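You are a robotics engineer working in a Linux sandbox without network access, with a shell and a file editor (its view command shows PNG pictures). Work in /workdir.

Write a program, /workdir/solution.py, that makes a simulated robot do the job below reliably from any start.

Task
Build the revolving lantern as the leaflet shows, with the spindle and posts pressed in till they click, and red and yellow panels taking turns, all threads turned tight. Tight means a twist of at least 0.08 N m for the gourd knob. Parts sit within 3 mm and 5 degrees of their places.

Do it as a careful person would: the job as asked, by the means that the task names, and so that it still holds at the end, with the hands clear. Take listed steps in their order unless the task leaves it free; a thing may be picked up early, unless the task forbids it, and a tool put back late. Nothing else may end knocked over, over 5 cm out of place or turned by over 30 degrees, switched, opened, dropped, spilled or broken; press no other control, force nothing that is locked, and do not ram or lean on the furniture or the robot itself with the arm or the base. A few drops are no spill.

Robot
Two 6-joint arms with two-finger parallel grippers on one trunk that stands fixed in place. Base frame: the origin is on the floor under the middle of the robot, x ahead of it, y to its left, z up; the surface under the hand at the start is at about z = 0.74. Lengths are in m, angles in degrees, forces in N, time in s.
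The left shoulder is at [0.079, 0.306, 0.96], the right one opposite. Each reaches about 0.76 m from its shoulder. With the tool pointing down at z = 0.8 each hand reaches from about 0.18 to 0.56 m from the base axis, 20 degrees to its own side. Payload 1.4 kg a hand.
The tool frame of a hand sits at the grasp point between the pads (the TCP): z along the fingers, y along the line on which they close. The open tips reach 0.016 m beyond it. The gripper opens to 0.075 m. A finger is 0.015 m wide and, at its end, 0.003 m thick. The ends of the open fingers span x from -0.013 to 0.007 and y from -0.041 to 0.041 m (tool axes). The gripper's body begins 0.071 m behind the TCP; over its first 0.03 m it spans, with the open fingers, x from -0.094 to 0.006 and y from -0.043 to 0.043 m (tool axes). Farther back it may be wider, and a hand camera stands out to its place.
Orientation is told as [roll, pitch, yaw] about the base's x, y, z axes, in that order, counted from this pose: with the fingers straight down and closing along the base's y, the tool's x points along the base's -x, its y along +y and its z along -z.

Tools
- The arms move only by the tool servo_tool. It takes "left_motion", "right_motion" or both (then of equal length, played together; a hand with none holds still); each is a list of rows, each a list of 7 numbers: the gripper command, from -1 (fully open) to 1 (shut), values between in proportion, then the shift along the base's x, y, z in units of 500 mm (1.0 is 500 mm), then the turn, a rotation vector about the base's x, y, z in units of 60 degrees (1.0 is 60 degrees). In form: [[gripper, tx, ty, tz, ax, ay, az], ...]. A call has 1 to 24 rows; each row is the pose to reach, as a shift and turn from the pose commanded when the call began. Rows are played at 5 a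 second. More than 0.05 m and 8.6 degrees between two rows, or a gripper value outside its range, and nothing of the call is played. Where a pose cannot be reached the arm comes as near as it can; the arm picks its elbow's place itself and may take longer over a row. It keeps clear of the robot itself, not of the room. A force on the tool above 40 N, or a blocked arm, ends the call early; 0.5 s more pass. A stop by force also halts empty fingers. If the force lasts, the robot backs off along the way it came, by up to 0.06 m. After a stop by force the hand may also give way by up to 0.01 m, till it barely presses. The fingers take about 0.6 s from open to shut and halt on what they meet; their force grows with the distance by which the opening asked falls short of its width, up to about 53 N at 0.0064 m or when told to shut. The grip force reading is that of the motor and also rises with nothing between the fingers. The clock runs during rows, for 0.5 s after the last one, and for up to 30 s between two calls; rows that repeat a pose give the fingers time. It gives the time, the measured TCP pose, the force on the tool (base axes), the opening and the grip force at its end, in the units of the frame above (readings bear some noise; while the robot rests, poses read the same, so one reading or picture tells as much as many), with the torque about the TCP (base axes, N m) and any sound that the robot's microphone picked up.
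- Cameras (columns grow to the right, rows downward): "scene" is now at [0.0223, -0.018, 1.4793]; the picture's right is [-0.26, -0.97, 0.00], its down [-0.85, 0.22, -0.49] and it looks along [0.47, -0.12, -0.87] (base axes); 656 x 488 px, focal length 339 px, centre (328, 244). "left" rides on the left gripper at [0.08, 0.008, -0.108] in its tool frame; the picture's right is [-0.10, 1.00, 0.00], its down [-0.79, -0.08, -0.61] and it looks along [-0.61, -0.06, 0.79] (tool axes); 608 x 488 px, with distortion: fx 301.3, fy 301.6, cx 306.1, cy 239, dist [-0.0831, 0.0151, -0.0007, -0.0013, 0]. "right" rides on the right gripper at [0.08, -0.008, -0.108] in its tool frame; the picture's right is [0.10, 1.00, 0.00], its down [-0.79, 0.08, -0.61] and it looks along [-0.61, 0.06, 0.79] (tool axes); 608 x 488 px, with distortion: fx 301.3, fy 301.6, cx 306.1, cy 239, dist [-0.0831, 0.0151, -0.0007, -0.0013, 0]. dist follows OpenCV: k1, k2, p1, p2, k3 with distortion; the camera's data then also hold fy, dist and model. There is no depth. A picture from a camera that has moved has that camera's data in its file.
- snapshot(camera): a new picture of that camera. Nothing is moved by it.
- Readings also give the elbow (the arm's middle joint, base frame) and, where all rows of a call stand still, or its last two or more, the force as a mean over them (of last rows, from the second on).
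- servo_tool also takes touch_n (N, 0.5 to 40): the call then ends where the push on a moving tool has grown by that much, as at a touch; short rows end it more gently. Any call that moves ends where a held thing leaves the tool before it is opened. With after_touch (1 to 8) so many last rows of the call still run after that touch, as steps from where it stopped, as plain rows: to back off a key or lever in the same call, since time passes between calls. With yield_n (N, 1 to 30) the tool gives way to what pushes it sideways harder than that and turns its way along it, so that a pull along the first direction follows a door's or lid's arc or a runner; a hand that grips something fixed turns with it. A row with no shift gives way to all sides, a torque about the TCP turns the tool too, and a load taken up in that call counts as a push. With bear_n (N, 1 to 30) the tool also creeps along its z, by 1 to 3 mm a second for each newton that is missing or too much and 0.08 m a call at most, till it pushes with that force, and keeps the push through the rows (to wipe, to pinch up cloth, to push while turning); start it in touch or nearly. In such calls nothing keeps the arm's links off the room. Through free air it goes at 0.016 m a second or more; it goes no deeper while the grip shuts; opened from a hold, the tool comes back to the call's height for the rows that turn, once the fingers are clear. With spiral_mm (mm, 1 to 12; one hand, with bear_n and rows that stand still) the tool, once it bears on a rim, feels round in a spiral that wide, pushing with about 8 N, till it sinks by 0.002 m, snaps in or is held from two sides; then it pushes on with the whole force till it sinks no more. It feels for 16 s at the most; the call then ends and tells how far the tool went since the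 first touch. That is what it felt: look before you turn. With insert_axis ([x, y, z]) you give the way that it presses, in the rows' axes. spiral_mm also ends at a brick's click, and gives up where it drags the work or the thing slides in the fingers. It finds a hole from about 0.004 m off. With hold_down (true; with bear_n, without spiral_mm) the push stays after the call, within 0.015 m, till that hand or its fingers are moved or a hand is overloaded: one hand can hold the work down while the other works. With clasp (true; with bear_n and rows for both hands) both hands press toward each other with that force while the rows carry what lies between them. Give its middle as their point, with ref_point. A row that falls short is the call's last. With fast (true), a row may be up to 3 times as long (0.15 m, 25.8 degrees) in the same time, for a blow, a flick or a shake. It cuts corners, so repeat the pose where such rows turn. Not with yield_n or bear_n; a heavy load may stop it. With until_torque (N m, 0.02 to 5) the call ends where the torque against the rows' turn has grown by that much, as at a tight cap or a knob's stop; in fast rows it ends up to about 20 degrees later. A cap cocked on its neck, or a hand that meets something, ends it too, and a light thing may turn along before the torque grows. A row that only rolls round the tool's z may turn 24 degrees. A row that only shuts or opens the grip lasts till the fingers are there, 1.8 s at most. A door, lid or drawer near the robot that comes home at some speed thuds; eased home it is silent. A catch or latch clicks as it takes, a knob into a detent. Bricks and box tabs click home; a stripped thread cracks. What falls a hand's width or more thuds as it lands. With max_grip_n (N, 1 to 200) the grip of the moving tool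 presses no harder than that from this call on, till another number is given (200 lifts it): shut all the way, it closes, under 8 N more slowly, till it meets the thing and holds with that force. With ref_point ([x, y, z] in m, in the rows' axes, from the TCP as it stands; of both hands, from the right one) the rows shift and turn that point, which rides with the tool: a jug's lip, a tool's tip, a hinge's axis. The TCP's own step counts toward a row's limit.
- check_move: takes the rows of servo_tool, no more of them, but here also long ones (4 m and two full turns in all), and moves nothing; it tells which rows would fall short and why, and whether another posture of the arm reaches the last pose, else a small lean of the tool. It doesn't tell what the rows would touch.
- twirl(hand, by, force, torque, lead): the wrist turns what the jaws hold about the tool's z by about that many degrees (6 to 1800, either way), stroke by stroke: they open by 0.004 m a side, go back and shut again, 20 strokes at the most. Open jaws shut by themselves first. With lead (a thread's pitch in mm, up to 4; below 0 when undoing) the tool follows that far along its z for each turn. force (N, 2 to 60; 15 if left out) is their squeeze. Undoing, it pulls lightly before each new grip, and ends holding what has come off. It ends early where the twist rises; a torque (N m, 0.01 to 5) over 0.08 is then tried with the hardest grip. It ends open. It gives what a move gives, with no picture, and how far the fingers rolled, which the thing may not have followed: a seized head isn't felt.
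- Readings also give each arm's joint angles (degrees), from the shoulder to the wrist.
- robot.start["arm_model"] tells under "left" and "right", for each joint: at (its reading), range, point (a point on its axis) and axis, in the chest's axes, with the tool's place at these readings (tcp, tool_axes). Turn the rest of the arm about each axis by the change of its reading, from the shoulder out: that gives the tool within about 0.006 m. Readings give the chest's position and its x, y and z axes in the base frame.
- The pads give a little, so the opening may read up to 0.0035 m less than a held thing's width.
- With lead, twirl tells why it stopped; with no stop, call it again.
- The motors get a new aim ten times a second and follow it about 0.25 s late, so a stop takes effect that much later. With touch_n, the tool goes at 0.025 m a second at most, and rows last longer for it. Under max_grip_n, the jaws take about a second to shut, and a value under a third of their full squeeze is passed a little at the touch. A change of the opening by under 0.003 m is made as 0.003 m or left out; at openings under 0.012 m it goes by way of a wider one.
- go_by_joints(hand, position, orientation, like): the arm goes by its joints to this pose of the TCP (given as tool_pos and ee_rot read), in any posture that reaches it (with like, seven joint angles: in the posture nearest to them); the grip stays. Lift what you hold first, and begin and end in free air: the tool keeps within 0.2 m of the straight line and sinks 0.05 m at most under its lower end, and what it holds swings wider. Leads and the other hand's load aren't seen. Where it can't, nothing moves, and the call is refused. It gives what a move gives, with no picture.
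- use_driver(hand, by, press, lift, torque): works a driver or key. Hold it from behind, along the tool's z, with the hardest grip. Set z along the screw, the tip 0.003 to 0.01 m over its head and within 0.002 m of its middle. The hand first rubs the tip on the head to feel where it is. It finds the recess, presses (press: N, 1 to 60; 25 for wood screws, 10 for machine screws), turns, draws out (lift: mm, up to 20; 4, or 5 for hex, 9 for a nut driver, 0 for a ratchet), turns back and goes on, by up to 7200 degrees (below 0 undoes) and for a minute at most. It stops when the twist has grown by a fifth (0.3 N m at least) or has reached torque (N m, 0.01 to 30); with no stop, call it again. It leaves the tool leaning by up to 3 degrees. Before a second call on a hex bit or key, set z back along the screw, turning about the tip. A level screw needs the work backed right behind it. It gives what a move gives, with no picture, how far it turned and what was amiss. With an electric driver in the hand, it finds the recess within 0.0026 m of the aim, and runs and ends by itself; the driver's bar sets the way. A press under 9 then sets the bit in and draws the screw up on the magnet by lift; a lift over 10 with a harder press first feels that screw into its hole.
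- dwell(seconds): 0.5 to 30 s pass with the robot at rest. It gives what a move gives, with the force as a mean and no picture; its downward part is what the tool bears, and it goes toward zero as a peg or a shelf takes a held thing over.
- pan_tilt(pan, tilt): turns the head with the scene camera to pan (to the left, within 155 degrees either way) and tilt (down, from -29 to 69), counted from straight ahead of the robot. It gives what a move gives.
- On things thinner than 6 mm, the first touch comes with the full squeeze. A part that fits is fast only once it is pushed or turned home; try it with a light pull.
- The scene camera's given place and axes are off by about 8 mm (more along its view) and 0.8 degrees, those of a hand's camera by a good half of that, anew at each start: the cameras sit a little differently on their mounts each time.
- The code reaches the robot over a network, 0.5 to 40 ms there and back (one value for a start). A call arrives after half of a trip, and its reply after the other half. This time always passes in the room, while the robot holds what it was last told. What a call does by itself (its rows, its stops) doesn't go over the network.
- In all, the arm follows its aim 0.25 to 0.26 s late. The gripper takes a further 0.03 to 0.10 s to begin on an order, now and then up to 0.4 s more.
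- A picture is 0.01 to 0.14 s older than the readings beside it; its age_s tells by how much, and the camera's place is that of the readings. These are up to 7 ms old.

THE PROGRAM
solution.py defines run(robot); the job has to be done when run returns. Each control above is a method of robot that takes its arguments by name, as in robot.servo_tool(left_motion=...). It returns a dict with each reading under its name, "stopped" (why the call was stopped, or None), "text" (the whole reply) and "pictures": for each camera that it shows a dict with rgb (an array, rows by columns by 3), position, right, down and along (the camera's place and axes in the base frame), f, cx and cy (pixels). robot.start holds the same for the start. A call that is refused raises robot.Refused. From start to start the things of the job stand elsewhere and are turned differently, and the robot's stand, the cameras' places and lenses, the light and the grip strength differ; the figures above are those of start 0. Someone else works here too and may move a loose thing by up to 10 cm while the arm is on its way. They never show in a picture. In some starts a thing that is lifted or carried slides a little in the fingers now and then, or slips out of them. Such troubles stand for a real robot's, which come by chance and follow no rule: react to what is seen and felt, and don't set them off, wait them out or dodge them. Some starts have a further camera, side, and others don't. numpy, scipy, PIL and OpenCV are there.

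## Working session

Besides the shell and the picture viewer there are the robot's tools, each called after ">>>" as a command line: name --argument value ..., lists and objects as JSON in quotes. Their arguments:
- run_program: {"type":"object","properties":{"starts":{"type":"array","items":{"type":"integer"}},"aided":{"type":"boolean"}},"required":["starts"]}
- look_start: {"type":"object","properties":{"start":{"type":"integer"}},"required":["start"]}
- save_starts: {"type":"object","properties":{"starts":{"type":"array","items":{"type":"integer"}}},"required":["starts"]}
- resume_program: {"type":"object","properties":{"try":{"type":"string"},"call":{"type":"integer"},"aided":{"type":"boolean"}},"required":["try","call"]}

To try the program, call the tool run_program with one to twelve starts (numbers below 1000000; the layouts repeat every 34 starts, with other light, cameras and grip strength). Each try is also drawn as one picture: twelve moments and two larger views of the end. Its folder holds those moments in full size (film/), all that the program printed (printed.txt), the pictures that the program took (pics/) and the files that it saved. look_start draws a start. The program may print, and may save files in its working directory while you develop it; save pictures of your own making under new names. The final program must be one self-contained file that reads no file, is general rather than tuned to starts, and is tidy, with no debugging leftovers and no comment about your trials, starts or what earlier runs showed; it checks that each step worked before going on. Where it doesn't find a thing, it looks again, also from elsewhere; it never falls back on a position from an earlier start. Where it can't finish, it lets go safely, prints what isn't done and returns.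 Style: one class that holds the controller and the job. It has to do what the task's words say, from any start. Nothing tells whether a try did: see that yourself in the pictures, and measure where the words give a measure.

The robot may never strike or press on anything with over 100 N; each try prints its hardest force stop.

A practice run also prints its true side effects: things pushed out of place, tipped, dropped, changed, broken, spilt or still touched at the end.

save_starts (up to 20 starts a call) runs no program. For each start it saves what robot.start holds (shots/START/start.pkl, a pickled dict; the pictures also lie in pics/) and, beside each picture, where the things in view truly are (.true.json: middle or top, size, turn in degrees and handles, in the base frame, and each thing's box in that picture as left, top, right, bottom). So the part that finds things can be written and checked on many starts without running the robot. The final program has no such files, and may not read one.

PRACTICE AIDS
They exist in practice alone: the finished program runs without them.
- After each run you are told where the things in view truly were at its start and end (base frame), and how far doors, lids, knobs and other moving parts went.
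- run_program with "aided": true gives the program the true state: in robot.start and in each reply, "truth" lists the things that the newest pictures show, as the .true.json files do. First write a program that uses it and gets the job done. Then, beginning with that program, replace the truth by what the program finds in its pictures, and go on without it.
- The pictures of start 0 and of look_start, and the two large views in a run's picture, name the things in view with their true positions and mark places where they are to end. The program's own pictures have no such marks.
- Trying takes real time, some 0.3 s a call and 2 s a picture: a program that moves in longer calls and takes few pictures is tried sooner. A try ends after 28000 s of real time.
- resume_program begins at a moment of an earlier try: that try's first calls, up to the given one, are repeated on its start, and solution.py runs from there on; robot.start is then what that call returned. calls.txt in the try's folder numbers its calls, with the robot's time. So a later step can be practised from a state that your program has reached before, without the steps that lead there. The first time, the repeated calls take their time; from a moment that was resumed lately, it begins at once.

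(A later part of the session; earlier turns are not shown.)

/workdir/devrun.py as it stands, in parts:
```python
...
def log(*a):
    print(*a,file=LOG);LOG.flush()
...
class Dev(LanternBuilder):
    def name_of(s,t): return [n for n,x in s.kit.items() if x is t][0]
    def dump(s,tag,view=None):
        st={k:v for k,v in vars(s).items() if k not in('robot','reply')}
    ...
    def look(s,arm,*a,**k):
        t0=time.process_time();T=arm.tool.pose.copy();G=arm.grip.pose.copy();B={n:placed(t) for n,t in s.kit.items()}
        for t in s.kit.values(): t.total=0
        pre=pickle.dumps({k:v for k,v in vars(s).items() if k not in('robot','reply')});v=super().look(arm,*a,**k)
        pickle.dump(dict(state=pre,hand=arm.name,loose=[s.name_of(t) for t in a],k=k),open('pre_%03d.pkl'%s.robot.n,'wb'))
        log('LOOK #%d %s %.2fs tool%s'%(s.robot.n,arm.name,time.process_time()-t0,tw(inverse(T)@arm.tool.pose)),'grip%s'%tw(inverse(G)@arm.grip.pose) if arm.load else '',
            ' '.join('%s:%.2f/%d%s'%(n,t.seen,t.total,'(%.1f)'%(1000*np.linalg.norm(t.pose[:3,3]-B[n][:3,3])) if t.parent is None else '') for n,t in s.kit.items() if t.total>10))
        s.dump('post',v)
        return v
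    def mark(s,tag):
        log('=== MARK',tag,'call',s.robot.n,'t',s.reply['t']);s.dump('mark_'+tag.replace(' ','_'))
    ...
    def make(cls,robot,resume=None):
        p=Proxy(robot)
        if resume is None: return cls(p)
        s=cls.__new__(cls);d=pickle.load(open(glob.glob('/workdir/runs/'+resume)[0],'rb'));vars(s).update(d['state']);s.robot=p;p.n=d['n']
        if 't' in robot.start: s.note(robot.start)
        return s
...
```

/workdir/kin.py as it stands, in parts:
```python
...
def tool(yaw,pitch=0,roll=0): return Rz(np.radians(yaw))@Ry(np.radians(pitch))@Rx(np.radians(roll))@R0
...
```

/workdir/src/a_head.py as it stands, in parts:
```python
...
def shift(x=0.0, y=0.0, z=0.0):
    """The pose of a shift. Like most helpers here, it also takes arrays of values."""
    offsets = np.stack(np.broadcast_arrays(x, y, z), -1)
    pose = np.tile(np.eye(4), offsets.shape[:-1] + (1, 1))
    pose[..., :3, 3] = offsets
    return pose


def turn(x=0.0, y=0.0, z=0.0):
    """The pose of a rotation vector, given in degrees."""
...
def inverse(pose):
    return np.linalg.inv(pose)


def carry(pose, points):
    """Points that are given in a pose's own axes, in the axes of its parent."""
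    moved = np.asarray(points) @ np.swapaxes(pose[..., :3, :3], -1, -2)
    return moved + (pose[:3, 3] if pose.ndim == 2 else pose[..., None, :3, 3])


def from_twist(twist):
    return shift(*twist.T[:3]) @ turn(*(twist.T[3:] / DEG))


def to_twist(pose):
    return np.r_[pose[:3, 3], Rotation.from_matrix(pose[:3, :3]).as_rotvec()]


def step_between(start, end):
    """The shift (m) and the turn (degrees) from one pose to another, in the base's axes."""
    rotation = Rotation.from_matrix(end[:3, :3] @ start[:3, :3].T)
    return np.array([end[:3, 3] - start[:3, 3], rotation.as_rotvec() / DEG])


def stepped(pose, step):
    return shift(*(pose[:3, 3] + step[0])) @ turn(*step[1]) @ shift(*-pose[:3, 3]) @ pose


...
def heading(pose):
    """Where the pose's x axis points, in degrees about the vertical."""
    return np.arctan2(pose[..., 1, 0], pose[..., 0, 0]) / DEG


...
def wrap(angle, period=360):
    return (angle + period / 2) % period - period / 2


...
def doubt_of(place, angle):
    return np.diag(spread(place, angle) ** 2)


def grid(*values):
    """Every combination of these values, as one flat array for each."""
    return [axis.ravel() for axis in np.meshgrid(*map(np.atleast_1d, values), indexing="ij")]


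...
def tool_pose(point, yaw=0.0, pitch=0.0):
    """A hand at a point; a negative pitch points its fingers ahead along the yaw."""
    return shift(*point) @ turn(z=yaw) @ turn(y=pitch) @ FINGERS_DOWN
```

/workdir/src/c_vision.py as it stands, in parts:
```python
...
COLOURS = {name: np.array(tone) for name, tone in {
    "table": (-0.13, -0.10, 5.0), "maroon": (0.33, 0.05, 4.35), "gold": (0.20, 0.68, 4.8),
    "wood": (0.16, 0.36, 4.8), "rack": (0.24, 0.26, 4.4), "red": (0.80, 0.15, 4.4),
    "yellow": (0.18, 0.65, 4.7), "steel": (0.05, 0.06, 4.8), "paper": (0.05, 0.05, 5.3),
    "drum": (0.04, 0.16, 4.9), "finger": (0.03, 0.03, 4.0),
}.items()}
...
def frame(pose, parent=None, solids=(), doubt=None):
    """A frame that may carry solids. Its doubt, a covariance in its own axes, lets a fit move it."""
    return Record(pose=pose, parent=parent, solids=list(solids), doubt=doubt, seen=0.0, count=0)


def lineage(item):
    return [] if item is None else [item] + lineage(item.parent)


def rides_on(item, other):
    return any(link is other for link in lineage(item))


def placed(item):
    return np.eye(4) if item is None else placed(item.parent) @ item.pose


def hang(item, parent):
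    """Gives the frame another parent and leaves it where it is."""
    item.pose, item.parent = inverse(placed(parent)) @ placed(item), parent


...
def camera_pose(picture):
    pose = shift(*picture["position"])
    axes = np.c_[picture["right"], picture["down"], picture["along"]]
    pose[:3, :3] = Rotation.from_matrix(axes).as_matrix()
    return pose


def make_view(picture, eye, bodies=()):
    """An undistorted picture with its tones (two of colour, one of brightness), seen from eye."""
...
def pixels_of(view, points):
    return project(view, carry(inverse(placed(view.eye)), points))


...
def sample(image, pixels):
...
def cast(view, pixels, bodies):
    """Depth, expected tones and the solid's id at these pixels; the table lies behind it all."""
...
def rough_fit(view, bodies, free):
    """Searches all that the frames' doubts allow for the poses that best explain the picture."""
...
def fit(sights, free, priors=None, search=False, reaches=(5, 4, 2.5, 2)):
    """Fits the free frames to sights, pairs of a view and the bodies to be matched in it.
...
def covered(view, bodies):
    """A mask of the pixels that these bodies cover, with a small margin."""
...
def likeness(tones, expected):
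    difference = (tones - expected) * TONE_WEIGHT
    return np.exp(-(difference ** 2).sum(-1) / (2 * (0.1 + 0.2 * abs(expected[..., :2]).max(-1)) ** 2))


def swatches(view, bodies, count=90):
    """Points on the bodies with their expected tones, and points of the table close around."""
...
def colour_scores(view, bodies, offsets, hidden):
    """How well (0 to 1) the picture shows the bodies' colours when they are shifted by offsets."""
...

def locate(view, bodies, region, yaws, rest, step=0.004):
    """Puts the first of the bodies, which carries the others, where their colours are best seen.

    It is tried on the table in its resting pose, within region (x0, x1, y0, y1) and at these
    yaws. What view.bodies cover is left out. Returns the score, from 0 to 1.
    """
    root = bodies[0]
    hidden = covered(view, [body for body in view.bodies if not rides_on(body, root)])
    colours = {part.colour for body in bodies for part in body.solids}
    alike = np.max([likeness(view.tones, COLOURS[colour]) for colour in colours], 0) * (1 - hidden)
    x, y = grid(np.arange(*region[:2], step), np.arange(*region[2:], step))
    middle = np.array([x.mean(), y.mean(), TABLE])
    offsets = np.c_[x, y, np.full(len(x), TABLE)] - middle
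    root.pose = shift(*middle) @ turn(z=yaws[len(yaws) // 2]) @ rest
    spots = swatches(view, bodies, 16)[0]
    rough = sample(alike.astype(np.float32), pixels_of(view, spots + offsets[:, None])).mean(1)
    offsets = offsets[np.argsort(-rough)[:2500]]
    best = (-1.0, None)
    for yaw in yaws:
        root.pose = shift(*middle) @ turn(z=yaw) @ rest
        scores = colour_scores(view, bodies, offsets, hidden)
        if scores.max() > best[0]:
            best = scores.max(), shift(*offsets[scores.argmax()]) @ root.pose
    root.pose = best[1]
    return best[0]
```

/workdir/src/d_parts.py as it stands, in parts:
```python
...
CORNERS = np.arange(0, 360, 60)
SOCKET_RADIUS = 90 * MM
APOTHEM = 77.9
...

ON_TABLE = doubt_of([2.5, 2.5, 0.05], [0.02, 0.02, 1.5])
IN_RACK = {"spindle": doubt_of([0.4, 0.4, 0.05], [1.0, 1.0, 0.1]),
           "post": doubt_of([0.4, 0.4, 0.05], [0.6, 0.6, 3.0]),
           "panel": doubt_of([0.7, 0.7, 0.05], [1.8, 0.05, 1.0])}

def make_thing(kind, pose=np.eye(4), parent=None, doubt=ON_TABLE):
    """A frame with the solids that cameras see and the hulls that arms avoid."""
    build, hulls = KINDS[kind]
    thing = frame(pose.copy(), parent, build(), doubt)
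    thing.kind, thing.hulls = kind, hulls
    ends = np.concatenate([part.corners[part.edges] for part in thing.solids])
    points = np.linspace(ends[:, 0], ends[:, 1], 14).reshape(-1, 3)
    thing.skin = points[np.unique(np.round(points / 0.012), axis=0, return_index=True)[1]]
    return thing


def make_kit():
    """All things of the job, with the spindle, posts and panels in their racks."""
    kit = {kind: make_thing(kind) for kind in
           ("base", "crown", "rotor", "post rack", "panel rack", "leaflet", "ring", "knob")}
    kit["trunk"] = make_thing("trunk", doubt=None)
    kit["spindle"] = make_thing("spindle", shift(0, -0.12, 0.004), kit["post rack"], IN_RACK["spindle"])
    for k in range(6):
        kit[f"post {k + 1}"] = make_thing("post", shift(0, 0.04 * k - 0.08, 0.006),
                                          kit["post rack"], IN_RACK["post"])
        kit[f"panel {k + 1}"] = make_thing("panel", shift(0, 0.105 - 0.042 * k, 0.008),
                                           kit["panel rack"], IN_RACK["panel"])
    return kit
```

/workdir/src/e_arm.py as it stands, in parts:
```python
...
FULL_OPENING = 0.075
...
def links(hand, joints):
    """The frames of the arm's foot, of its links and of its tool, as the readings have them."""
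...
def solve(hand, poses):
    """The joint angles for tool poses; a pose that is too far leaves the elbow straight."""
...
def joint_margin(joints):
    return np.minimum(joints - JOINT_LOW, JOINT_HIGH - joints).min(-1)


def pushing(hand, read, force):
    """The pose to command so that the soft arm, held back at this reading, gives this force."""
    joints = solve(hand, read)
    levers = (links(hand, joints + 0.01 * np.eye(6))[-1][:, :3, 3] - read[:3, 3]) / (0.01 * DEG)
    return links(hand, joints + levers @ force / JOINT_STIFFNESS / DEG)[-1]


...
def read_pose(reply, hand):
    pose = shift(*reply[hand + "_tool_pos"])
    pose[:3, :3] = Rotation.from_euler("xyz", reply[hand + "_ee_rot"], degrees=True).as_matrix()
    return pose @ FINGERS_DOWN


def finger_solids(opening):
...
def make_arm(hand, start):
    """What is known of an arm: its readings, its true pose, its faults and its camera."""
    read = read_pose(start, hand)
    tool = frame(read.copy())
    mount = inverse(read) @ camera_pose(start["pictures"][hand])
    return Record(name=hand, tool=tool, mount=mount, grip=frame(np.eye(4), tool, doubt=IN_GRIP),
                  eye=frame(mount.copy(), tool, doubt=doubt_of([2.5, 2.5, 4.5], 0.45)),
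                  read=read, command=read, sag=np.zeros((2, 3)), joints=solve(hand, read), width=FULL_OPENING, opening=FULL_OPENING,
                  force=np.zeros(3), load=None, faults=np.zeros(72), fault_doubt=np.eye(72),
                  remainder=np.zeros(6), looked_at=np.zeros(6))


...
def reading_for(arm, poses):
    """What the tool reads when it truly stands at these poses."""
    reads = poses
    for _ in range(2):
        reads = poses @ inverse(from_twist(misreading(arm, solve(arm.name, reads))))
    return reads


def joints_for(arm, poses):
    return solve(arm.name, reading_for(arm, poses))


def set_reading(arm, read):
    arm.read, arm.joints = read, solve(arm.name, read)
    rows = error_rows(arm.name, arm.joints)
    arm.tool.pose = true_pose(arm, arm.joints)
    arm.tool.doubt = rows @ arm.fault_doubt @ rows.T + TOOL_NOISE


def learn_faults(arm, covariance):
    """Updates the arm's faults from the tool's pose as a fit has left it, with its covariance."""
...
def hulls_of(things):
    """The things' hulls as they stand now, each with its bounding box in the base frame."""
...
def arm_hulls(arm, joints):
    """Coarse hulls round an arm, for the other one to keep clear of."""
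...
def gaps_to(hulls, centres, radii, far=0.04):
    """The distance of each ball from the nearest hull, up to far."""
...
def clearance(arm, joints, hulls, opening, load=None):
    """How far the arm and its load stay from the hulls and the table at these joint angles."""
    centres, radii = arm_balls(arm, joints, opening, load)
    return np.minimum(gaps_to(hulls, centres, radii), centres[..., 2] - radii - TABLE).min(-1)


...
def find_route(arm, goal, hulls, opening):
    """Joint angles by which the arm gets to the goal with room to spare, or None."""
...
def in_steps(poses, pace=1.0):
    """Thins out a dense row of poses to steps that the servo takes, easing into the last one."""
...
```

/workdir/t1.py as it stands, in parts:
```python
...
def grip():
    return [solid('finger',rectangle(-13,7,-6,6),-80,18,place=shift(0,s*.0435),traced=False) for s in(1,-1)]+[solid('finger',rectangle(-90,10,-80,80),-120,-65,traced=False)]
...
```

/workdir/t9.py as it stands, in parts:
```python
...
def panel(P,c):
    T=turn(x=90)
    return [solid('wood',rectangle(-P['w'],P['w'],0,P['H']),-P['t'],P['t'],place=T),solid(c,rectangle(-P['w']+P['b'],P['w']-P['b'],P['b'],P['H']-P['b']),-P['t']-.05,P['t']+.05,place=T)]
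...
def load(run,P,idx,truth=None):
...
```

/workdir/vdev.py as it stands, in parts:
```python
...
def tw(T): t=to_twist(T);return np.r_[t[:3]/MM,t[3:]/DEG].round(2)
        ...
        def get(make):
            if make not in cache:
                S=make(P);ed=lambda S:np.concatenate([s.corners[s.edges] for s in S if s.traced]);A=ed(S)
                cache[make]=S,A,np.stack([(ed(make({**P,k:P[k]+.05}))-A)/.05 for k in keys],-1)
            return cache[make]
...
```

```bash
cd /workdir && cp -r src src_v1 && python - <<'E'
s=open('src/c_vision.py').read()
old=s[s.index('def locate('):]
new='''def locate(view, bodies, region, rests, step=0.004):
    """Puts the first of the bodies, which carries the others, where their colours are best seen.

    It is tried in each of its resting poses, all over a region (x0, x1, y0, y1) of the table.
    What view.bodies cover is left out. Returns the score, from 0 to 1.
    """
    root = bodies[0]
    hidden = covered(view, [body for body in view.bodies if not rides_on(body, root)])
    colours = {part.colour for body in bodies for part in body.solids}
    alike = np.max([likeness(view.tones, COLOURS[colour]) for colour in colours], 0) * (1 - hidden)
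    x, y = grid(np.arange(*region[:2], step), np.arange(*region[2:], step))
    middle = np.array([x.mean(), y.mean(), TABLE])
    offsets = np.c_[x, y, np.full(len(x), TABLE)] - middle
    root.pose = shift(*middle) @ rests[len(rests) // 2]
    spots = swatches(view, bodies, 16)[0]
    rough = sample(alike.astype(np.float32), pixels_of(view, spots + offsets[:, None])).sum(1)
    offsets = offsets[np.argsort(-rough)[:2500]]
    best = (-1.0, None)
    for rest in rests:
        root.pose = shift(*middle) @ rest
        scores = colour_scores(view, bodies, offsets, hidden)
        if scores.max() > best[0]:
            best = scores.max(), shift(*offsets[scores.argmax()]) @ root.pose
    root.pose = best[1]
    return best[0]


def redness(view, panel):
    """How many more red than yellow pixels the view shows on a panel's paper."""
    x, z = grid(np.linspace(-0.03, 0.03, 30), np.linspace(0.01, 0.114, 50))
    pixels = np.unique(pixels_of(view, carry(placed(panel), np.c_[x, 0 * x, z])).round(), axis=0)
    pixels = pixels[(cast(view, pixels, view.bodies)[2] == id(panel.solids[1]))
                    & (sample(view.valid, pixels) > 0.99)]
    tones = sample(view.tones, pixels)
    return (likeness(tones, COLOURS["red"]) - likeness(tones, COLOURS["yellow"])).sum()
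'''
s=s.replace(old,new)
s=s.replace("return Record(pose=pose, parent=parent, solids=list(solids), doubt=doubt, seen=0.0, count=0)",
"return Record(pose=pose, parent=parent, solids=list(solids), doubt=doubt,\n                  seen=0.0, count=0, total=0)")
open('src/c_vision.py','w').write(s)

s=open('src/d_parts.py').read()
s=s.replace('''ON_TABLE = doubt_of([2.5, 2.5, 0.05], [0.02, 0.02, 1.5])
''','')
s=s.replace('''def make_thing(kind, pose=np.eye(4), parent=None, doubt=ON_TABLE):''','''def on_table(pose, place=2.5, angle=1.5):
    """The doubt of a thing that rests on the table in this pose, from millimetres and degrees."""
    axes = block_diag(pose[:3, :3], pose[:3, :3])
    return axes.T @ doubt_of([place, place, 0.05], [0.02, 0.02, angle]) @ axes


def make_thing(kind, pose=np.eye(4), parent=None, doubt=None):''')
s=s.replace('''           ("base", "crown", "rotor", "post rack", "panel rack", "leaflet", "ring", "knob")}
    kit["trunk"] = make_thing("trunk", doubt=None)
''','''           ("base", "crown", "rotor", "post rack", "panel rack", "leaflet", "ring", "knob", "trunk")}
''')
s=s.replace('''                                           kit["panel rack"], IN_RACK["panel"])
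    return kit''','''                                           kit["panel rack"], IN_RACK["panel"])
    for name, thing in kit.items():
        thing.name, thing.known = name, name == "trunk"
    return kit''')
open('src/d_parts.py','w').write(s)
s=open('src/e_arm.py').read()
s=s.replace('''                  read=read, command=read, sag=np.zeros((2, 3)), joints=solve(hand, read), width=FULL_OPENING, opening=FULL_OPENING,
                  force=np.zeros(3), load=None, faults=np.zeros(72), fault_doubt=np.eye(72),
                  remainder=np.zeros(6), looked_at=np.zeros(6))''','''                  read=read, command=read, sag=np.zeros((2, 3)), joints=solve(hand, read),
                  width=FULL_OPENING, opening=FULL_OPENING, load=None, plan=None,
                  faults=np.zeros(72), fault_doubt=np.eye(72),
                  remainder=np.zeros(6), looked_at=np.zeros(6))''')
open('src/e_arm.py','w').write(s)
E
cat > src/f_job.py <<'E'


# ---------------------------------------------------------------- the job

ALL_ROUND = np.arange(0, 360, 15)
LANTERN_SITE = np.array([0.32, -0.06, TABLE])
LOOKOUTS = [(0.6, -0.42), (0.62, -0.17), (0.35, -0.6), (0.24, -0.3), (0.22, -0.05), (0.25, 0.3),
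            (0.6, 0.2)]


def upright(yaws):
    return turn(z=np.asarray(yaws))


def lying(middle, height):
    """Resting poses of a thing on its side, from the heights (mm) of its middle and of its axis."""
    return upright(ALL_ROUND) @ shift(-middle * MM, 0, height * MM) @ turn(y=90)


# For each kind of thing: the region (x0, x1, y0, y1) and the resting poses it is looked for in.
WHOLE_TABLE = (0.15, 0.8, -0.8, 0.5)
SEARCH = {
    "base": ((0.2, 0.65, -0.4, 0.35), upright(range(0, 60, 10))),
    "post rack": ((0.35, 0.65, -0.1, 0.6), upright([0])),
    "panel rack": ((0.35, 0.65, -0.65, 0.05), upright([0])),
    "crown": ((0.15, 0.7, -0.3, 0.6), upright(range(0, 60, 8))),
    "rotor": (WHOLE_TABLE, upright([0])),
    "leaflet": ((0.45, 0.85, -0.45, 0.45), upright(range(-32, 33, 4))),
    "ring": (WHOLE_TABLE, upright(range(0, 120, 20))),
    "knob": (WHOLE_TABLE, np.r_[lying(16, 14), upright([0])]),
}


def grasps(height, yaws, pitches, width, opening, approach, lift=30, back=0):
    """Ways to take a part, coming down on it; the first pitch is the best one. Lengths are in mm."""
    yaw, pitch = grid(yaws, pitches)
    poses = tool_pose((0, 0, height * MM), yaw, pitch) @ shift((-pitch / 6).clip(0, 4) * MM, 0, -back * MM)
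    return Record(poses=poses, costs=abs(pitch - pitches[0]) / 10, width=width * MM,
                  opening=opening * MM, approach=approach * MM, lift=lift * MM)


GRASPS = {
    "base": grasps(36.5, ALL_ROUND, (0, -10, -20), 22, 50, 35, 10),
    "spindle": grasps(113, (-30, -15, 0, 15, 30), (-22, -15, -30, -38), 4.3, 21, 42),
    "ring": grasps(19, ALL_ROUND, (18, 22), 56, 75, 45),
    "rotor": grasps(70, ALL_ROUND, (-5, -15, -25, -35, 5), 16.4, 50, 36),
    "post": grasps(128, CORNERS, (-20, -10, -27, -34), 18, 30, 55),
    "panel": grasps(113, (0, 180), (-25, -18, -12, -32, -40), 3, 22, 40, 35),
    "crown": grasps(28, ALL_ROUND, (-10, 0, -20, -30), 29.2, 56, 45),
    "knob": grasps(22, ALL_ROUND, (0,), 28, 50, 50),
}
RING_FETCHING = grasps(20, ALL_ROUND, (0, -15, -25, -35, -42), 56, 75, 45)
KNOB_FETCHING = grasps(15, (0, 180), (90, -90, 75, -75, 105, -105, 60, -60, 120, -120, 130, -130),
                       28, 48, 40, back=7)
KNOB_TILTING = grasps(15, (0, 180), (-50, 50, -47, 47, -54, 54), 28, 48, 40, back=7)
KNOB_FETCHING.costs = KNOB_TILTING.costs = 0.0


def fitting(height, clear, entry, yaws=ALL_ROUND, radius=0.0, clicks=False):
    """How a part goes on: its seats, and the heights (mm) over them where it is free and where it enters."""
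    return Record(seats=shift(radius, 0, height * MM) @ upright(yaws), clear=clear * MM,
                  entry=entry * MM, clicks=clicks)


FITTINGS = {
    "spindle": fitting(20, 13, 13, clicks=True),
    "ring": fitting(17.7, 128, 15.3),
    "rotor": fitting(82, 63, 14),
    "post": fitting(19.3, 12.4, 12.4, CORNERS + 30, SOCKET_RADIUS, clicks=True),
    "panel": fitting(31, 146, 129.5, (90, -90), APOTHEM * MM),
    "crown": fitting(160.5, 15, 15, CORNERS),
    "knob": fitting(33, 11, 11),
}
IN_SEAT = doubt_of(2.0, 2.0)


def strain(joints):
    """A cost that grows toward the joints' limits, and is infinite close to them."""
    margin = joint_margin(joints)
    return np.where(margin > 3, ((18 - margin).clip(0) / 10) ** 2 + (joints[..., 5] / 100) ** 2, np.inf)


def crowding(room):
    """A cost that grows as the room round the hand shrinks, and is infinite when none is left."""
    return np.where(room > 0.0015, ((0.016 - room).clip(0) / 0.008) ** 2, np.inf)


def screened(hulls, eyes, targets):
    """Whether a hull lies in the line of sight from each eye to its target."""
    return gaps_to(hulls, np.linspace(eyes, targets, 16, axis=-2)[..., :-2, :], 0, 0.003).min(-1) < 0.002


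def parked(hand):
    return tool_pose((0.2, 0.53 * SIDE[hand], 1.0), 45 * SIDE[hand], -10)


def raised(pose, height):
    return shift(z=height) @ pose


def apart(pose, other):
    return np.linalg.norm(pose[..., :3, 3] - other[..., :3, 3], axis=-1)


class LanternBuilder:
    """Controls the two arms and does the job. A step that goes wrong raises RuntimeError."""

    def __init__(self, robot):
        self.robot = robot
        self.arms = {hand: make_arm(hand, robot.start) for hand in SIDE}
        self.kit = make_kit()
        self.base = self.kit["base"]
        self.clicked = False
        self.redness = {f"panel {k + 1}": 0.0 for k in range(6)}
        self.note(robot.start)

    # ------------------------------------------------------------ moving

    def note(self, reply):
        """Takes over the readings of a reply."""
        self.reply = reply
        self.clicked |= any(word in str(reply.get("heard")) for word in ("snap", "click"))
        for hand, arm in self.arms.items():
            arm.width = reply[hand + "_gripper_width"]
            arm.tool.solids = finger_solids(arm.width)
            set_reading(arm, read_pose(reply, hand))
        return reply

    def servo(self, arm, commands, **options):
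        """Plays these commanded poses as rows; returns whether all of them were played."""
        jaws = 1 - 2 * arm.opening / FULL_OPENING
        for first in range(0, len(commands), 24):
            steps = [step_between(arm.command, pose) for pose in commands[first:first + 24]]
            rows = [[jaws, *(offset / 0.5), *(rotation / 60)] for offset, rotation in steps]
            reply = self.note(self.robot.servo_tool(
                **{arm.name + "_motion": np.array(rows).tolist()}, **options))
            stopped = reply["stopped"] or any("out of reach" in key for key in reply)
            if stopped:
                arm.command, arm.sag = arm.read, np.zeros((2, 3))
            else:
                arm.command = commands[first + len(rows) - 1]
            self.check_load(arm)
            if stopped:
                return False
        return True

    def check_load(self, arm):
        thing = arm.load
        if thing is not None and arm.width < 0.4 * arm.plan.ways.width:
            hang(thing, None)
            thing.known, arm.load = False, None
            raise RuntimeError(f"the {thing.name} has slipped out of the fingers")

    def move(self, arm, *poses, pace=1.0, rest=0, touching=False, **options):
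        """Moves the tool in straight lines through true poses, then rests for some rows.

        Unless something may be touching, what the arm stays behind is taken as its sag.
        """
        commands = [arm.command]
        for pose in poses:
            commands += in_steps(np.array([commands[-1], stepped(reading_for(arm, pose), arm.sag)]), pace)
        done = self.servo(arm, commands[1:] + commands[-1:] * rest, **options)
        if not touching:
            arm.sag += 0.8 * (step_between(arm.read, arm.command) - arm.sag)
        return done

    def travel(self, arm, pose, opening=None):
        """Takes the tool to a pose by a way that keeps clear of everything known."""
        goal = joints_for(arm, pose)
        other = self.other(arm)
        hulls = arm_hulls(other, other.joints) + self.hulls(arm.tool)
        route = find_route(arm, goal, hulls, max(arm.width, opening or 0))
        if route is None or joint_margin(goal) < 0:
            raise RuntimeError(f"the {arm.name} hand finds no free way")
        if opening is not None:
            arm.opening = opening
        commands = [arm.command]
        for start, end in zip(route, route[1:]):
            reads = links(arm.name, np.linspace(start, end, 24)[1:])[-1]
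            commands += in_steps(np.array(commands[-1:] + [stepped(read, arm.sag) for read in reads]))
        if not self.servo(arm, commands[1:] + commands[-1:]):
            raise RuntimeError(f"the {arm.name} hand was stopped on its way")
        arm.sag += 0.5 * (step_between(arm.read, arm.command) - arm.sag)

    def settle(self, arm, pose, point=(0, 0, 0), tolerance=0.0005, tries=4):
        """Corrects the tool till a point that rides with it stands over its place."""
        for _ in range(tries):
            miss = carry(pose, point) - carry(arm.tool.pose, point)
            if np.hypot(*miss[:2]) < tolerance and abs(miss[2]) < 0.002:
                break
            self.move(arm, pose)

    def set_jaws(self, arm, opening, **options):
        arm.opening = opening
        self.servo(arm, [arm.command], **options)

    def park(self, arm):
        if apart(arm.tool.pose, parked(arm.name)) > 0.05:
            self.travel(arm, parked(arm.name))

    def other(self, arm):
        return self.arms["left" if arm.name == "right" else "right"]

    def things(self):
        """The things whose places are known."""
        return [thing for thing in self.kit.values() if getattr(lineage(thing)[-1], "known", True)]

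    def family(self, root):
        return [root] + [thing for thing in self.kit.values()
                         if thing is not root and rides_on(thing, root)]

    def hulls(self, but=None):
        return hulls_of(thing for thing in self.things() if not rides_on(thing, but))

    # ------------------------------------------------------------ seeing

    def hand_view(self, arm):
        picture = self.robot.snapshot(camera=arm.name)["pictures"][arm.name]
        return make_view(picture, arm.eye, [each.tool for each in self.arms.values()] + self.things())

    def scene_view(self):
        picture = self.robot.snapshot(camera="scene")["pictures"]["scene"]
        eye = frame(camera_pose(picture), doubt=doubt_of([6, 6, 10], 0.6))
        return make_view(picture, eye, self.things())

    def look(self, arm, *loose, watched=False):
        """Takes a picture with the hand's camera and corrects the arm, its load and the things.

        When watched, the other hand's picture of the same moment is fitted along with it.
        """
        arms = [arm, self.other(arm)] if watched else [arm]
        views = [self.hand_view(each) for each in arms]
        held = [thing for thing in self.things() if rides_on(thing, arm.grip)]
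        around = [thing for thing in self.things()
                  if not rides_on(thing, arm.grip) and thing.kind not in ("trunk", "leaflet")]
        movable = [thing for thing in around if thing.parent is None or any(thing is it for it in loose)]
        gripped = [arm.grip] if held else []
        free = [each.tool for each in arms] + movable + gripped
        priors = [item.pose.copy() for item in free]
        rough_fit(views[0], around, [arm.tool] + movable)
        if watched:
            rough_fit(views[1], around, [arms[1].tool])
        if held:
            rough_fit(views[-1], held, gripped)
        covariance = fit([(view, around + held) for view in views], free, priors)
        if sum(thing.count for thing in around) > 0.4 * sum(thing.total for thing in around):
            for k, each in enumerate(arms):
                learn_faults(each, covariance[6 * k:6 * k + 6, 6 * k:6 * k + 6])
        else:
            for item, prior in zip(free, priors):
                item.pose = prior
        return views

    def confirm(self, arm, thing, watched=False):
        """Looks, and makes sure that a thing still stands where it was."""
        view = self.look(arm, thing, watched=watched)[0]
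        if thing.parent is not None:
            if thing.seen < 0.25:
                raise RuntimeError(f"the {thing.name} is not seen in its place")
        elif thing.seen < 0.55:
            pose = thing.pose
            if not self.find(view, thing, pose) or apart(pose, thing.pose) > 0.004:
                raise RuntimeError(f"the {thing.name} has been moved")
            thing.pose = pose

    def viewpoint(self, arm, targets, hulls, distances, across=None):
        """A free tool pose from which the hand's camera sees these points, best across a heading."""
        uniform, count = np.random.default_rng(0).uniform, 3000
        poses = tool_pose((0, 0, 0), uniform(-180, 180, count), uniform(-45, 10, count))
        sights = np.c_[uniform(-0.55, -0.2, count), uniform(-0.35, 0.35, count), np.ones(count)]
        sights = np.einsum("nij,nj->ni", poses[:, :3, :3], sights)
        sights /= np.linalg.norm(sights, axis=1, keepdims=True)
        distance = uniform(*distances, count)
        eyes = targets.mean(0) - distance[:, None] * sights
        poses[:, :3, 3] = eyes - poses[:, :3, :3] @ arm.eye.pose[:3, 3]
        costs = strain(solve(arm.name, poses)) + 10 * distance
        if across is not None:
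            costs += 4 * (sights @ turn(z=across)[:3, 0]) ** 2 + 4 * sights[:, 2] ** 2
        best = np.argsort(costs)[:300]
        joints = joints_for(arm, poses[best])
        costs = (costs[best] + strain(joints) + 5 * screened(hulls, eyes[best, None], targets).mean(1)
                 + crowding(clearance(arm, joints, hulls, FULL_OPENING) - 0.024))
        return poses[best[costs.argmin()]] if np.isfinite(costs.min()) else None

    def inspect(self, arm, targets):
        """Looks at these points from a distance; returns the view, or None if the arm can't."""
        other = self.other(arm)
        spot = self.viewpoint(arm, targets, self.hulls() + arm_hulls(other, other.joints), (0.26, 0.45))
        if spot is not None:
            self.travel(arm, spot, FULL_OPENING)
            return self.look(arm)[0]
        return None

    def watch(self, arm, poses, target):
        """Brings the other hand to where it sees from the side what this one does at the last pose."""
        watcher, hulls = self.other(arm), self.hulls()
        for pose in poses:
            for rise in (0, 0.08):
                hulls += arm_hulls(arm, joints_for(arm, raised(pose, rise)))
        spot = self.viewpoint(watcher, target[None], hulls, (0.24, 0.5), heading(poses[-1]))
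        self.travel(watcher, parked(watcher.name) if spot is None else spot, FULL_OPENING)

    def find(self, view, thing, near=None):
        """Looks for a thing in this view, all over the table or near a pose; returns whether it is found."""
        (region, rests), bodies = SEARCH[thing.kind], self.family(thing)
        if near is not None:
            region = np.repeat(near[:2, 3], 2) + (-0.13, 0.13, -0.13, 0.13)
        score = locate(view, bodies, region, rests, 0.008 if thing.kind == "leaflet" else 0.004)
        others = [body for body in view.bodies if not rides_on(body, thing)]
        view.bodies, thing.doubt = others + bodies, on_table(thing.pose, 6, 6)
        fit([(view, bodies)], [thing], search=True, reaches=(4, 3, 2))
        thing.doubt, thing.known = on_table(thing.pose), score > 0.2 and thing.seen > 0.3
        if not thing.known:
            view.bodies = others
        return thing.known

    def sort_panels(self, view):
        """Adds what a view shows of the panels' colours; the three reddest count as red."""
        for name in self.redness:
            self.redness[name] += redness(view, self.kit[name])
        for rank, name in enumerate(sorted(self.redness, key=self.redness.get)):
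            self.kit[name].solids[1].colour = "yellow" if rank < 3 else "red"

    def survey(self):
        """Finds the things on the table from the head, and ties each arm's readings to them."""
        for hand, arm in self.arms.items():
            view = make_view(self.robot.start["pictures"][hand], arm.eye, [arm.tool])
            fit([(view, [arm.tool])], [arm.eye], search=True)
            self.park(arm)
        view = self.scene_view()
        for name in SEARCH:
            self.find(view, self.kit[name])
        self.sort_panels(view)
        bodies = [thing for thing in self.things() if thing.kind != "trunk"]
        roots = [thing for thing in bodies if thing.parent is None]
        for thing in roots:
            thing.doubt = 25 * thing.doubt
        fit([(view, bodies)], [view.eye] + roots, reaches=(3, 2, 2))
        for thing in roots:
            thing.doubt = thing.doubt / 25
        for arm in self.arms.values():
            self.sort_panels(self.inspect(arm, self.base.pose[None, :3, 3]))
        return view

    def seek(self, thing):
        """Makes sure that a thing's place is known: from the head, else from the hands."""
        thing = lineage(thing)[-1]
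        if getattr(thing, "known", True):
            return
        for arm in self.arms.values():
            self.park(arm)
        if self.find(self.scene_view(), thing):
            return
        for x, y in LOOKOUTS:
            arm = self.arms["left" if y > 0 else "right"]
            targets = np.column_stack(grid(x + np.array([-0.04, 0.04]), y + np.array([-0.07, 0, 0.07]), 0.755))
            view = self.inspect(arm, targets)
            if view is not None and self.find(view, thing, shift(x, y, TABLE)):
                return
        raise RuntimeError(f"the {thing.name} is nowhere to be seen")

    # ------------------------------------------------------------ planning

    def reach_costs(self, arm, poses, holds, ways, height, hulls):
        """What it costs the arm to come down from a height, for each pose of a thing and each hold."""
        tools = (poses[:, None] @ holds).reshape(-1, 4, 4)
        able = np.flatnonzero(joint_margin(solve(arm.name, tools)) > -3)
        costs = np.full(len(tools), np.inf)
        if len(able):
            joints = np.array([joints_for(arm, raised(tools[able], rise)) for rise in (0, height / 3, height)])
            strains = strain(joints).max(0)
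            able, joints = able[np.isfinite(strains)], joints[:, np.isfinite(strains)]
            costs[able] = strains[np.isfinite(strains)]
        if len(able):
            room = np.min([clearance(arm, row, hulls, ways.opening) for row in joints], 0)
            eyes = (tools[able] @ arm.eye.pose)[:, :3, 3]
            costs[able] += crowding(room) + screened(hulls, eyes, poses[able // len(holds), :3, 3] + 0.02 * UP)
        return costs.reshape(len(poses), -1)

    def plans(self, thing, starts, goals, hover, ways, goal_costs=0.0):
        """For each start, the best hand, grasp and goal for taking a thing to one of the goals."""
        hulls, best = self.hulls(thing), [Record(cost=np.inf)] * len(starts)
        for arm in self.arms.values():
            picks = ways.costs + self.reach_costs(arm, starts, ways.poses, ways, ways.approach, hulls)
            usable = np.flatnonzero(np.isfinite(picks).any(0))
            if not len(usable):
                continue
            places = self.reach_costs(arm, goals, ways.poses[usable], ways, hover, hulls).T + goal_costs
            for start, totals in enumerate(picks[:, usable] + places.min(1)):
                k = totals.argmin()
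                if totals[k] < best[start].cost:
                    best[start] = Record(cost=totals[k], arm=arm, ways=ways, grasp=ways.poses[usable[k]],
                                         goal=places[k].argmin())
        return best

    def plan(self, thing, goals, hover, ways, goal_costs=0.0):
        return self.plans(thing, placed(thing)[None], goals, hover, ways, goal_costs)[0]

    def free_spots(self, thing, rests):
        """Resting poses for a small thing at a few roomy spots in the right hand's easy reach."""
        x, y = grid(np.arange(0.24, 0.42, 0.02), np.arange(-0.66, -0.2, 0.02))
        room = gaps_to(self.hulls(thing), np.c_[x, y, 0 * x + 0.78], 0, 0.12)
        merits = (np.minimum(room, np.hypot(x - LANTERN_SITE[0], y - LANTERN_SITE[1]) - 0.13)
                  - 0.3 * abs(np.hypot(x - 0.06, y + 0.3) - 0.3))
        spots = []
        for _ in range(3):
            k = merits.argmax()
            spots.append(shift(x[k], y[k], TABLE) @ rests)
            merits[np.hypot(x - x[k], y - y[k]) < 0.05] = -np.inf
        return np.concatenate(spots)

    def prepare(self, thing, goals, hover, ways, fetching=None, goal_costs=0.0):
        """Plans a thing's way to one of the goals; one that lies badly is first fetched nearer."""
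        plan = self.plan(thing, goals, hover, ways, goal_costs)
        if plan.cost > 7 and fetching is not None:
            rest = shift(z=thing.pose[2, 3] - TABLE) @ turn(*step_between(np.eye(4), thing.pose)[1])
            spots = self.free_spots(thing, upright(ALL_ROUND[::2]) @ rest)
            onward = np.array([each.cost for each in self.plans(thing, spots, goals, hover, ways, goal_costs)])
            detour = self.plan(thing, spots, 0.03, fetching, onward)
            if np.isfinite(detour.cost) and onward[detour.goal] < plan.cost - 2:
                self.relocate(thing, detour, spots[detour.goal])
                plan = self.plan(thing, goals, hover, ways, goal_costs)
        if not np.isfinite(plan.cost):
            raise RuntimeError(f"no hand can bring the {thing.name} to its place")
        return plan

    # ------------------------------------------------------------ taking and placing

    def take(self, thing, plan):
        """Takes hold of a thing and lifts it."""
        arm, ways = plan.arm, plan.ways
        self.travel(arm, raised(placed(thing) @ plan.grasp, ways.approach), ways.opening)
        self.confirm(arm, thing)
        goal = placed(thing) @ plan.grasp
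        self.settle(arm, raised(goal, ways.approach - 0.006), tolerance=0.0015, tries=2)
        self.move(arm, raised(goal, 0.003), pace=0.5)
        self.confirm(arm, thing)
        self.settle(arm, placed(thing) @ plan.grasp, tolerance=0.001, tries=3)
        self.set_jaws(arm, 0.0)
        if not 0.4 * ways.width < arm.width < ways.width + 0.004:
            self.withdraw(arm, ways.opening, ways.approach)
            raise RuntimeError(f"the fingers have missed the {thing.name}")
        arm.grip.pose, arm.load, arm.plan = np.eye(4), thing, plan
        hang(thing, arm.grip)
        offset = to_twist(thing.pose @ plan.grasp) * (1, 0, 1, 0, 1, 0)
        thing.pose = from_twist(offset) @ inverse(plan.grasp)
        self.move(arm, raised(arm.tool.pose, ways.lift), pace=0.4, rest=1)

    def tool_for(self, arm, pose):
        """Where the tool stands when its load has this pose."""
        return pose @ inverse(arm.grip.pose @ arm.load.pose)

    def withdraw(self, arm, opening, rise):
        self.set_jaws(arm, opening)
        self.move(arm, raised(arm.tool.pose, rise), pace=0.7)

    def let_go(self, arm, parent, pose, rise=0.0):
        """Leaves the load at a pose in its new parent's axes."""
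        thing, ways = arm.load, arm.plan.ways
        thing.parent, thing.pose, arm.load = parent, pose, None
        self.withdraw(arm, ways.opening, max(ways.approach, rise))

    def relocate(self, thing, plan, goal, rest=None):
        """Carries a thing to a pose on the table, from which it may drop into a resting pose."""
        arm = plan.arm
        self.park(self.other(arm))
        self.take(thing, plan)
        self.travel(arm, self.tool_for(arm, raised(goal, plan.ways.lift)))
        self.look(arm)
        self.move(arm, self.tool_for(arm, raised(goal, -0.004)), pace=0.3, rest=1, touching=True)
        rest = goal if rest is None else rest
        self.let_go(arm, None, shift(*(placed(thing) - goal)[:2, 3]) @ rest)
        thing.doubt = on_table(thing.pose)
        self.confirm(arm, thing)

    def insert(self, arm, parent, seat, way):
        """Brings the load over its seat, finds the way in, and lowers it home."""
        thing = arm.load

        def hand_at(height):
            return self.tool_for(arm, raised(placed(parent) @ seat, height))

        def height():
            return (placed(thing) - placed(parent) @ seat)[2, 3]

        self.travel(arm, hand_at(way.clear + 0.018))
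        self.confirm(arm, self.base, watched=True)
        if way.clear > way.entry + 0.002:
            self.settle(arm, hand_at(way.clear + 0.008), tolerance=0.0015, tries=2)
        for _ in range(6):
            self.move(arm, hand_at(way.entry + 0.008), pace=0.5)
            self.look(arm, watched=True)
            self.settle(arm, hand_at(way.entry + 0.004), (arm.grip.pose @ thing.pose)[:3, 3])
            self.move(arm, hand_at(way.entry - 0.009), pace=0.08, touching=True)
            self.report(thing, parent, seat)
            if height() < way.entry - 0.0045:
                break
        else:
            raise RuntimeError(f"the {thing.name} does not go in")
        self.clicked = False
        self.move(arm, hand_at(-0.004), pace=0.35, rest=1, touching=True)
        self.report(thing, parent, seat)
        if way.clicks:
            self.press(arm, hand_at(0))
            self.report(thing, parent, seat)

    def report(self, thing, parent, seat):
        pass

    def press(self, arm, pose):
        """Pushes straight down, harder and harder, till the load clicks in."""
        aim = reading_for(arm, pose)
        for force in range(12, 46, 4):
            aim[2, 3] = arm.read[2, 3]
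            command = stepped(pushing(arm.name, aim, -force * UP), arm.sag)
            if self.clicked or not self.servo(arm, in_steps(np.array([arm.command, command]), 0.3)):
                break
        self.move(arm, pose, pace=0.6, touching=True)
        if not self.clicked:
            raise RuntimeError(f"the {arm.load.name} does not click in")

    # ------------------------------------------------------------ the leaflet's steps

    def place_base(self):
        """Sets the base down where the hands reach all of its sides well."""
        base = self.base
        x, y, yaw = grid(np.arange(0.3, 0.46, 0.01), np.arange(-0.2, 0.11, 0.01),
                         heading(base.pose) + np.arange(-30, 31, 6))
        sites = shift(x, y, TABLE) @ turn(z=yaw)
        costs = (((np.hypot(x - 0.06, y + 0.3) - 0.35).clip(0) / 0.02) ** 2
                 + ((np.hypot(x - 0.06, y - 0.3) - 0.44).clip(0) / 0.03) ** 2
                 + (wrap(yaw - np.arctan2(y + 0.3, x - 0.06) / DEG, 60) / 15) ** 2
                 + crowding(gaps_to(self.hulls(base), sites[:, :3, 3] + 0.02 * UP, 0.118)) + 5 * apart(sites, base.pose))
        best = np.argsort(costs)[:6]
        plan = self.prepare(base, sites[best], 0.01, GRASPS["base"], goal_costs=costs[best])
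        self.relocate(base, plan, sites[best[plan.goal]])

    def mount(self, name, angle=0):
        """Puts a part on the lantern, at an angle round its axis."""
        thing = self.kit[name]
        way, parent = FITTINGS[thing.kind], self.base
        seats = turn(z=angle) @ way.seats
        self.seek(parent)
        self.seek(thing)
        fetching = RING_FETCHING if name == "ring" else None
        plan = self.prepare(thing, placed(parent) @ seats, way.clear + 0.018, GRASPS[thing.kind], fetching)
        arm, seat = plan.arm, seats[plan.goal]
        goal = placed(parent) @ seat
        self.watch(arm, [placed(thing) @ plan.grasp, raised(goal, way.clear) @ plan.grasp, goal @ plan.grasp],
                   raised(goal, way.entry)[:3, 3])
        self.take(thing, plan)
        self.insert(arm, parent, seat, way)
        self.let_go(arm, parent, seat.copy(), way.clear + 0.01 if name == "ring" else 0)
        thing.doubt = IN_SEAT
        self.look(arm, thing, watched=True)
        self.report(thing, parent, seat)
        thing.pose = seat
E
python - <<'E'
s=open('/workdir/devrun.py').read()
s=s.replace("""    def mark(s,tag):""","""    def report(s,thing,parent,seat): log('rel',thing.name,tw(inverse(placed(parent)@seat)@placed(thing)),'seen %.2f'%thing.seen)
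    def plans(s,thing,starts,*a,**k):
        t0=time.process_time();r=super().plans(thing,starts,*a,**k);p=min(r,key=lambda p:p.cost)
        log('PLAN',thing.name,len(starts),'%.1fs cost %.1f'%(time.process_time()-t0,p.cost),*((p.arm.name,tw(placed(thing)@p.grasp@FINGERS_DOWN),tw(a[0][p.goal]@p.grasp@FINGERS_DOWN)) if p.cost<1e9 else ()));return r
    def find(s,view,thing,near=None):
        t0=time.process_time();r=super().find(view,thing,near);log('FIND',thing.name,r,'%.1fs seen %.2f/%d'%(time.process_time()-t0,thing.seen,thing.total),tw(thing.pose));return r
    def mark(s,tag):""")
s=s.replace("loose=[s.name_of(t) for t in a]","loose=[t.name for t in a]").replace("    def name_of(s,t): return [n for n,x in s.kit.items() if x is t][0]\n","")
s=s.replace("' '.join('%s:%.2f/%d%s'%(n,t.seen,t.total,'(%.1f)'%(1000*np.linalg.norm(t.pose[:3,3]-B[n][:3,3])) if t.parent is None else '') for n,t in s.kit.items() if t.total>10))",
"'all %.2f'%(sum(t.count for t in s.kit.values() if t.total)/max(1,sum(t.total for t in s.kit.values()))),\n            ' '.join('%s:%.2f/%d%s'%(n.replace(' ',''),t.seen,t.total,'(%.1f)'%(1000*np.linalg.norm(placed(t)[:3,3]-B[n][:3,3]))) for n,t in s.kit.items() if t.total>10 and(t.parent is None or t is arm.load or any(t is x for x in a))))")
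open('/workdir/devrun.py','w').write(s)
E
cat > solution.py <<'E'
exec(open('/workdir/devrun.py').read())
@guarded
def run(robot):
    b=Dev.make(robot);K=b.kit
    v=b.survey();log(b.redness);b.mark('survey')
    b.place_base();b.mark('base')
    for n in ('spindle','ring','rotor'):
        b.mount(n);b.mark(n)
    b.mount('post 1',0);b.mark('post 1')
E
```

```text
(no output)
```

>>> run_program --starts '[5]' --aided true

```text
start 5: the program ran to its end; ended at 11 s after 5 calls; force stops 0; side effects: none; picture: runs/011_start5/film.png
truly, at the start (base frame, m): lantern base middle [0.36, -0.05, 0.756], turned -90.0 degrees; candle ring middle [0.35, -0.508, 0.756], turned 12.0 degrees; paper rotor middle [0.349, -0.254, 0.778], turned 176.0 degrees; red lantern panel middle [0.46, -0.222, 0.81], turned 0.0 degrees; yellow lantern panel middle [0.46, -0.306, 0.81], turned 0.0 degrees; red lantern panel middle [0.46, -0.26, 0.81], turned 0.0 degrees; yellow lantern panel middle [0.46, -0.348, 0.81], turned 0.0 degrees; red lantern panel middle [0.46, -0.386, 0.81], turned 0.0 degrees; yellow lantern panel middle [0.46, -0.428, 0.81], turned 0.0 degrees; lantern crown middle [0.275, 0.251, 0.762], turned -101.0 degrees; lantern spindle middle [0.465, 0.11, 0.806], turned -90.0 degrees; grooved post middle [0.465, 0.35, 0.824], turned -90.0 degrees; grooved post middle [0.465, 0.31, 0.824], turned -90.0 degrees; grooved post middle [0.465, 0.27, 0.824], turned -90.0 degrees; grooved post middle [0.465, 0.23, 0.824], turned -90.0 degrees; grooved post middle [0.465, 0.19, 0.824], turned -90.0 degrees
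truly, at the end (base frame, m): lantern base middle [0.36, -0.05, 0.756], turned -90.0 degrees; candle ring middle [0.35, -0.508, 0.756], turned 12.0 degrees; paper rotor middle [0.349, -0.254, 0.778], turned 176.0 degrees; red lantern panel middle [0.46, -0.222, 0.81], turned 0.0 degrees; yellow lantern panel middle [0.46, -0.306, 0.81], turned 0.0 degrees; red lantern panel middle [0.46, -0.26, 0.81], turned 0.0 degrees; yellow lantern panel middle [0.46, -0.348, 0.81], turned 0.0 degrees; red lantern panel middle [0.46, -0.386, 0.81], turned 0.0 degrees; yellow lantern panel middle [0.46, -0.428, 0.81], turned 0.0 degrees; lantern crown middle [0.275, 0.251, 0.762], turned -101.0 degrees; gourd knob middle [0.26, -0.44, 0.754], turned -54.0 degrees; leaflet middle [0.71, -0.1, 0.873], turned -92.0 degrees
 in sort_panels
    self.redness[name] += redness(view, self.kit[name])
                          ~~~~~~~^^^^^^^^^^^^^^^^^^^^^^
  File "/workdir/src/c_vision.py", line 430, in redness
    pixels = np.unique(pixels_of(view, carry(placed(panel), np.c_[x, 0 * x, z])).round(), axis=0)
                       ~~~~~~~~~^^^^^^^^^^^^^^^^^^^^^^^^^^^^^^^^^^^^^^^^^^^^^^^^
  File "/workdir/src/c_vision.py", line 111, in pixels_of
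    return project(view, carry(inverse(placed(view.eye)), points))
                                              ^^^^^^^^
AttributeError: 'NoneType' object has no attribute 'eye'
```

```bash
cd /workdir && grep -v "^  #" runs/011_start5/log.txt | cut -c1-250
```

```text
FIND base True 0.3s seen 0.91/256 [366.17 -31.3  740.    -0.     0.    30.52]
FIND post rack True 0.1s seen 0.97/76 [468.6  249.73 740.     0.     0.     0.63]
FIND panel rack True 0.1s seen 0.70/50 [ 468.34 -306.25  740.      0.     -0.      0.74]
FIND crown True 0.4s seen 0.87/342 [277.84 269.68 740.     0.    -0.    19.99]
FIND rotor True 0.2s seen 0.84/58 [ 357.35 -236.45  740.     -0.      0.      0.24]
FIND leaflet True 0.7s seen 0.36/183 [623.13 -75.4  740.    -0.    -0.    -1.45]
FIND ring True 0.3s seen 0.95/39 [ 359.92 -490.18  740.     -0.     -0.     40.54]
FIND knob True 1.1s seen 0.86/28 [ 264.59 -416.11  740.      0.      0.      0.06]
LOOK #5 left 0.41s tool[24.33 20.67  3.6   0.34  3.65  0.16]  all 0.85 base:0.84/791(1.2) rotor:0.90/77(0.8) panelrack:0.94/17(0.6)
Traceback (most recent call last):
  File "<string>", line 58, in run
  File "solution.py", line 5, in run
    v=b.survey();log(b.redness);b.mark('survey')
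  File "/workdir/src/f_job.py", line 342, in survey
    self.sort_panels(self.inspect(arm, self.base.pose[None, :3, 3]))
    ~~~~~~~~~~~~~~~~^^^^^^^^^^^^^^^^^^^^^^^^^^^^^^^^^^^^^^^^^^^^^^^^
  File "/workdir/src/f_job.py", line 320, in sort_panels
    self.redness[name] += redness(view, self.kit[name])
                          ~~~~~~~^^^^^^^^^^^^^^^^^^^^^^
  File "/workdir/src/c_vision.py", line 430, in redness
    pixels = np.unique(pixels_of(view, carry(placed(panel), np.c_[x, 0 * x, z])).round(), axis=0)
                       ~~~~~~~~~^^^^^^^^^^^^^^^^^^^^^^^^^^^^^^^^^^^^^^^^^^^^^^^^
  File "/workdir/src/c_vision.py", line 111, in pixels_of
    return project(view, carry(inverse(placed(view.eye)), points))
                                              ^^^^^^^^
AttributeError: 'NoneType' object has no attribute 'eye'
```

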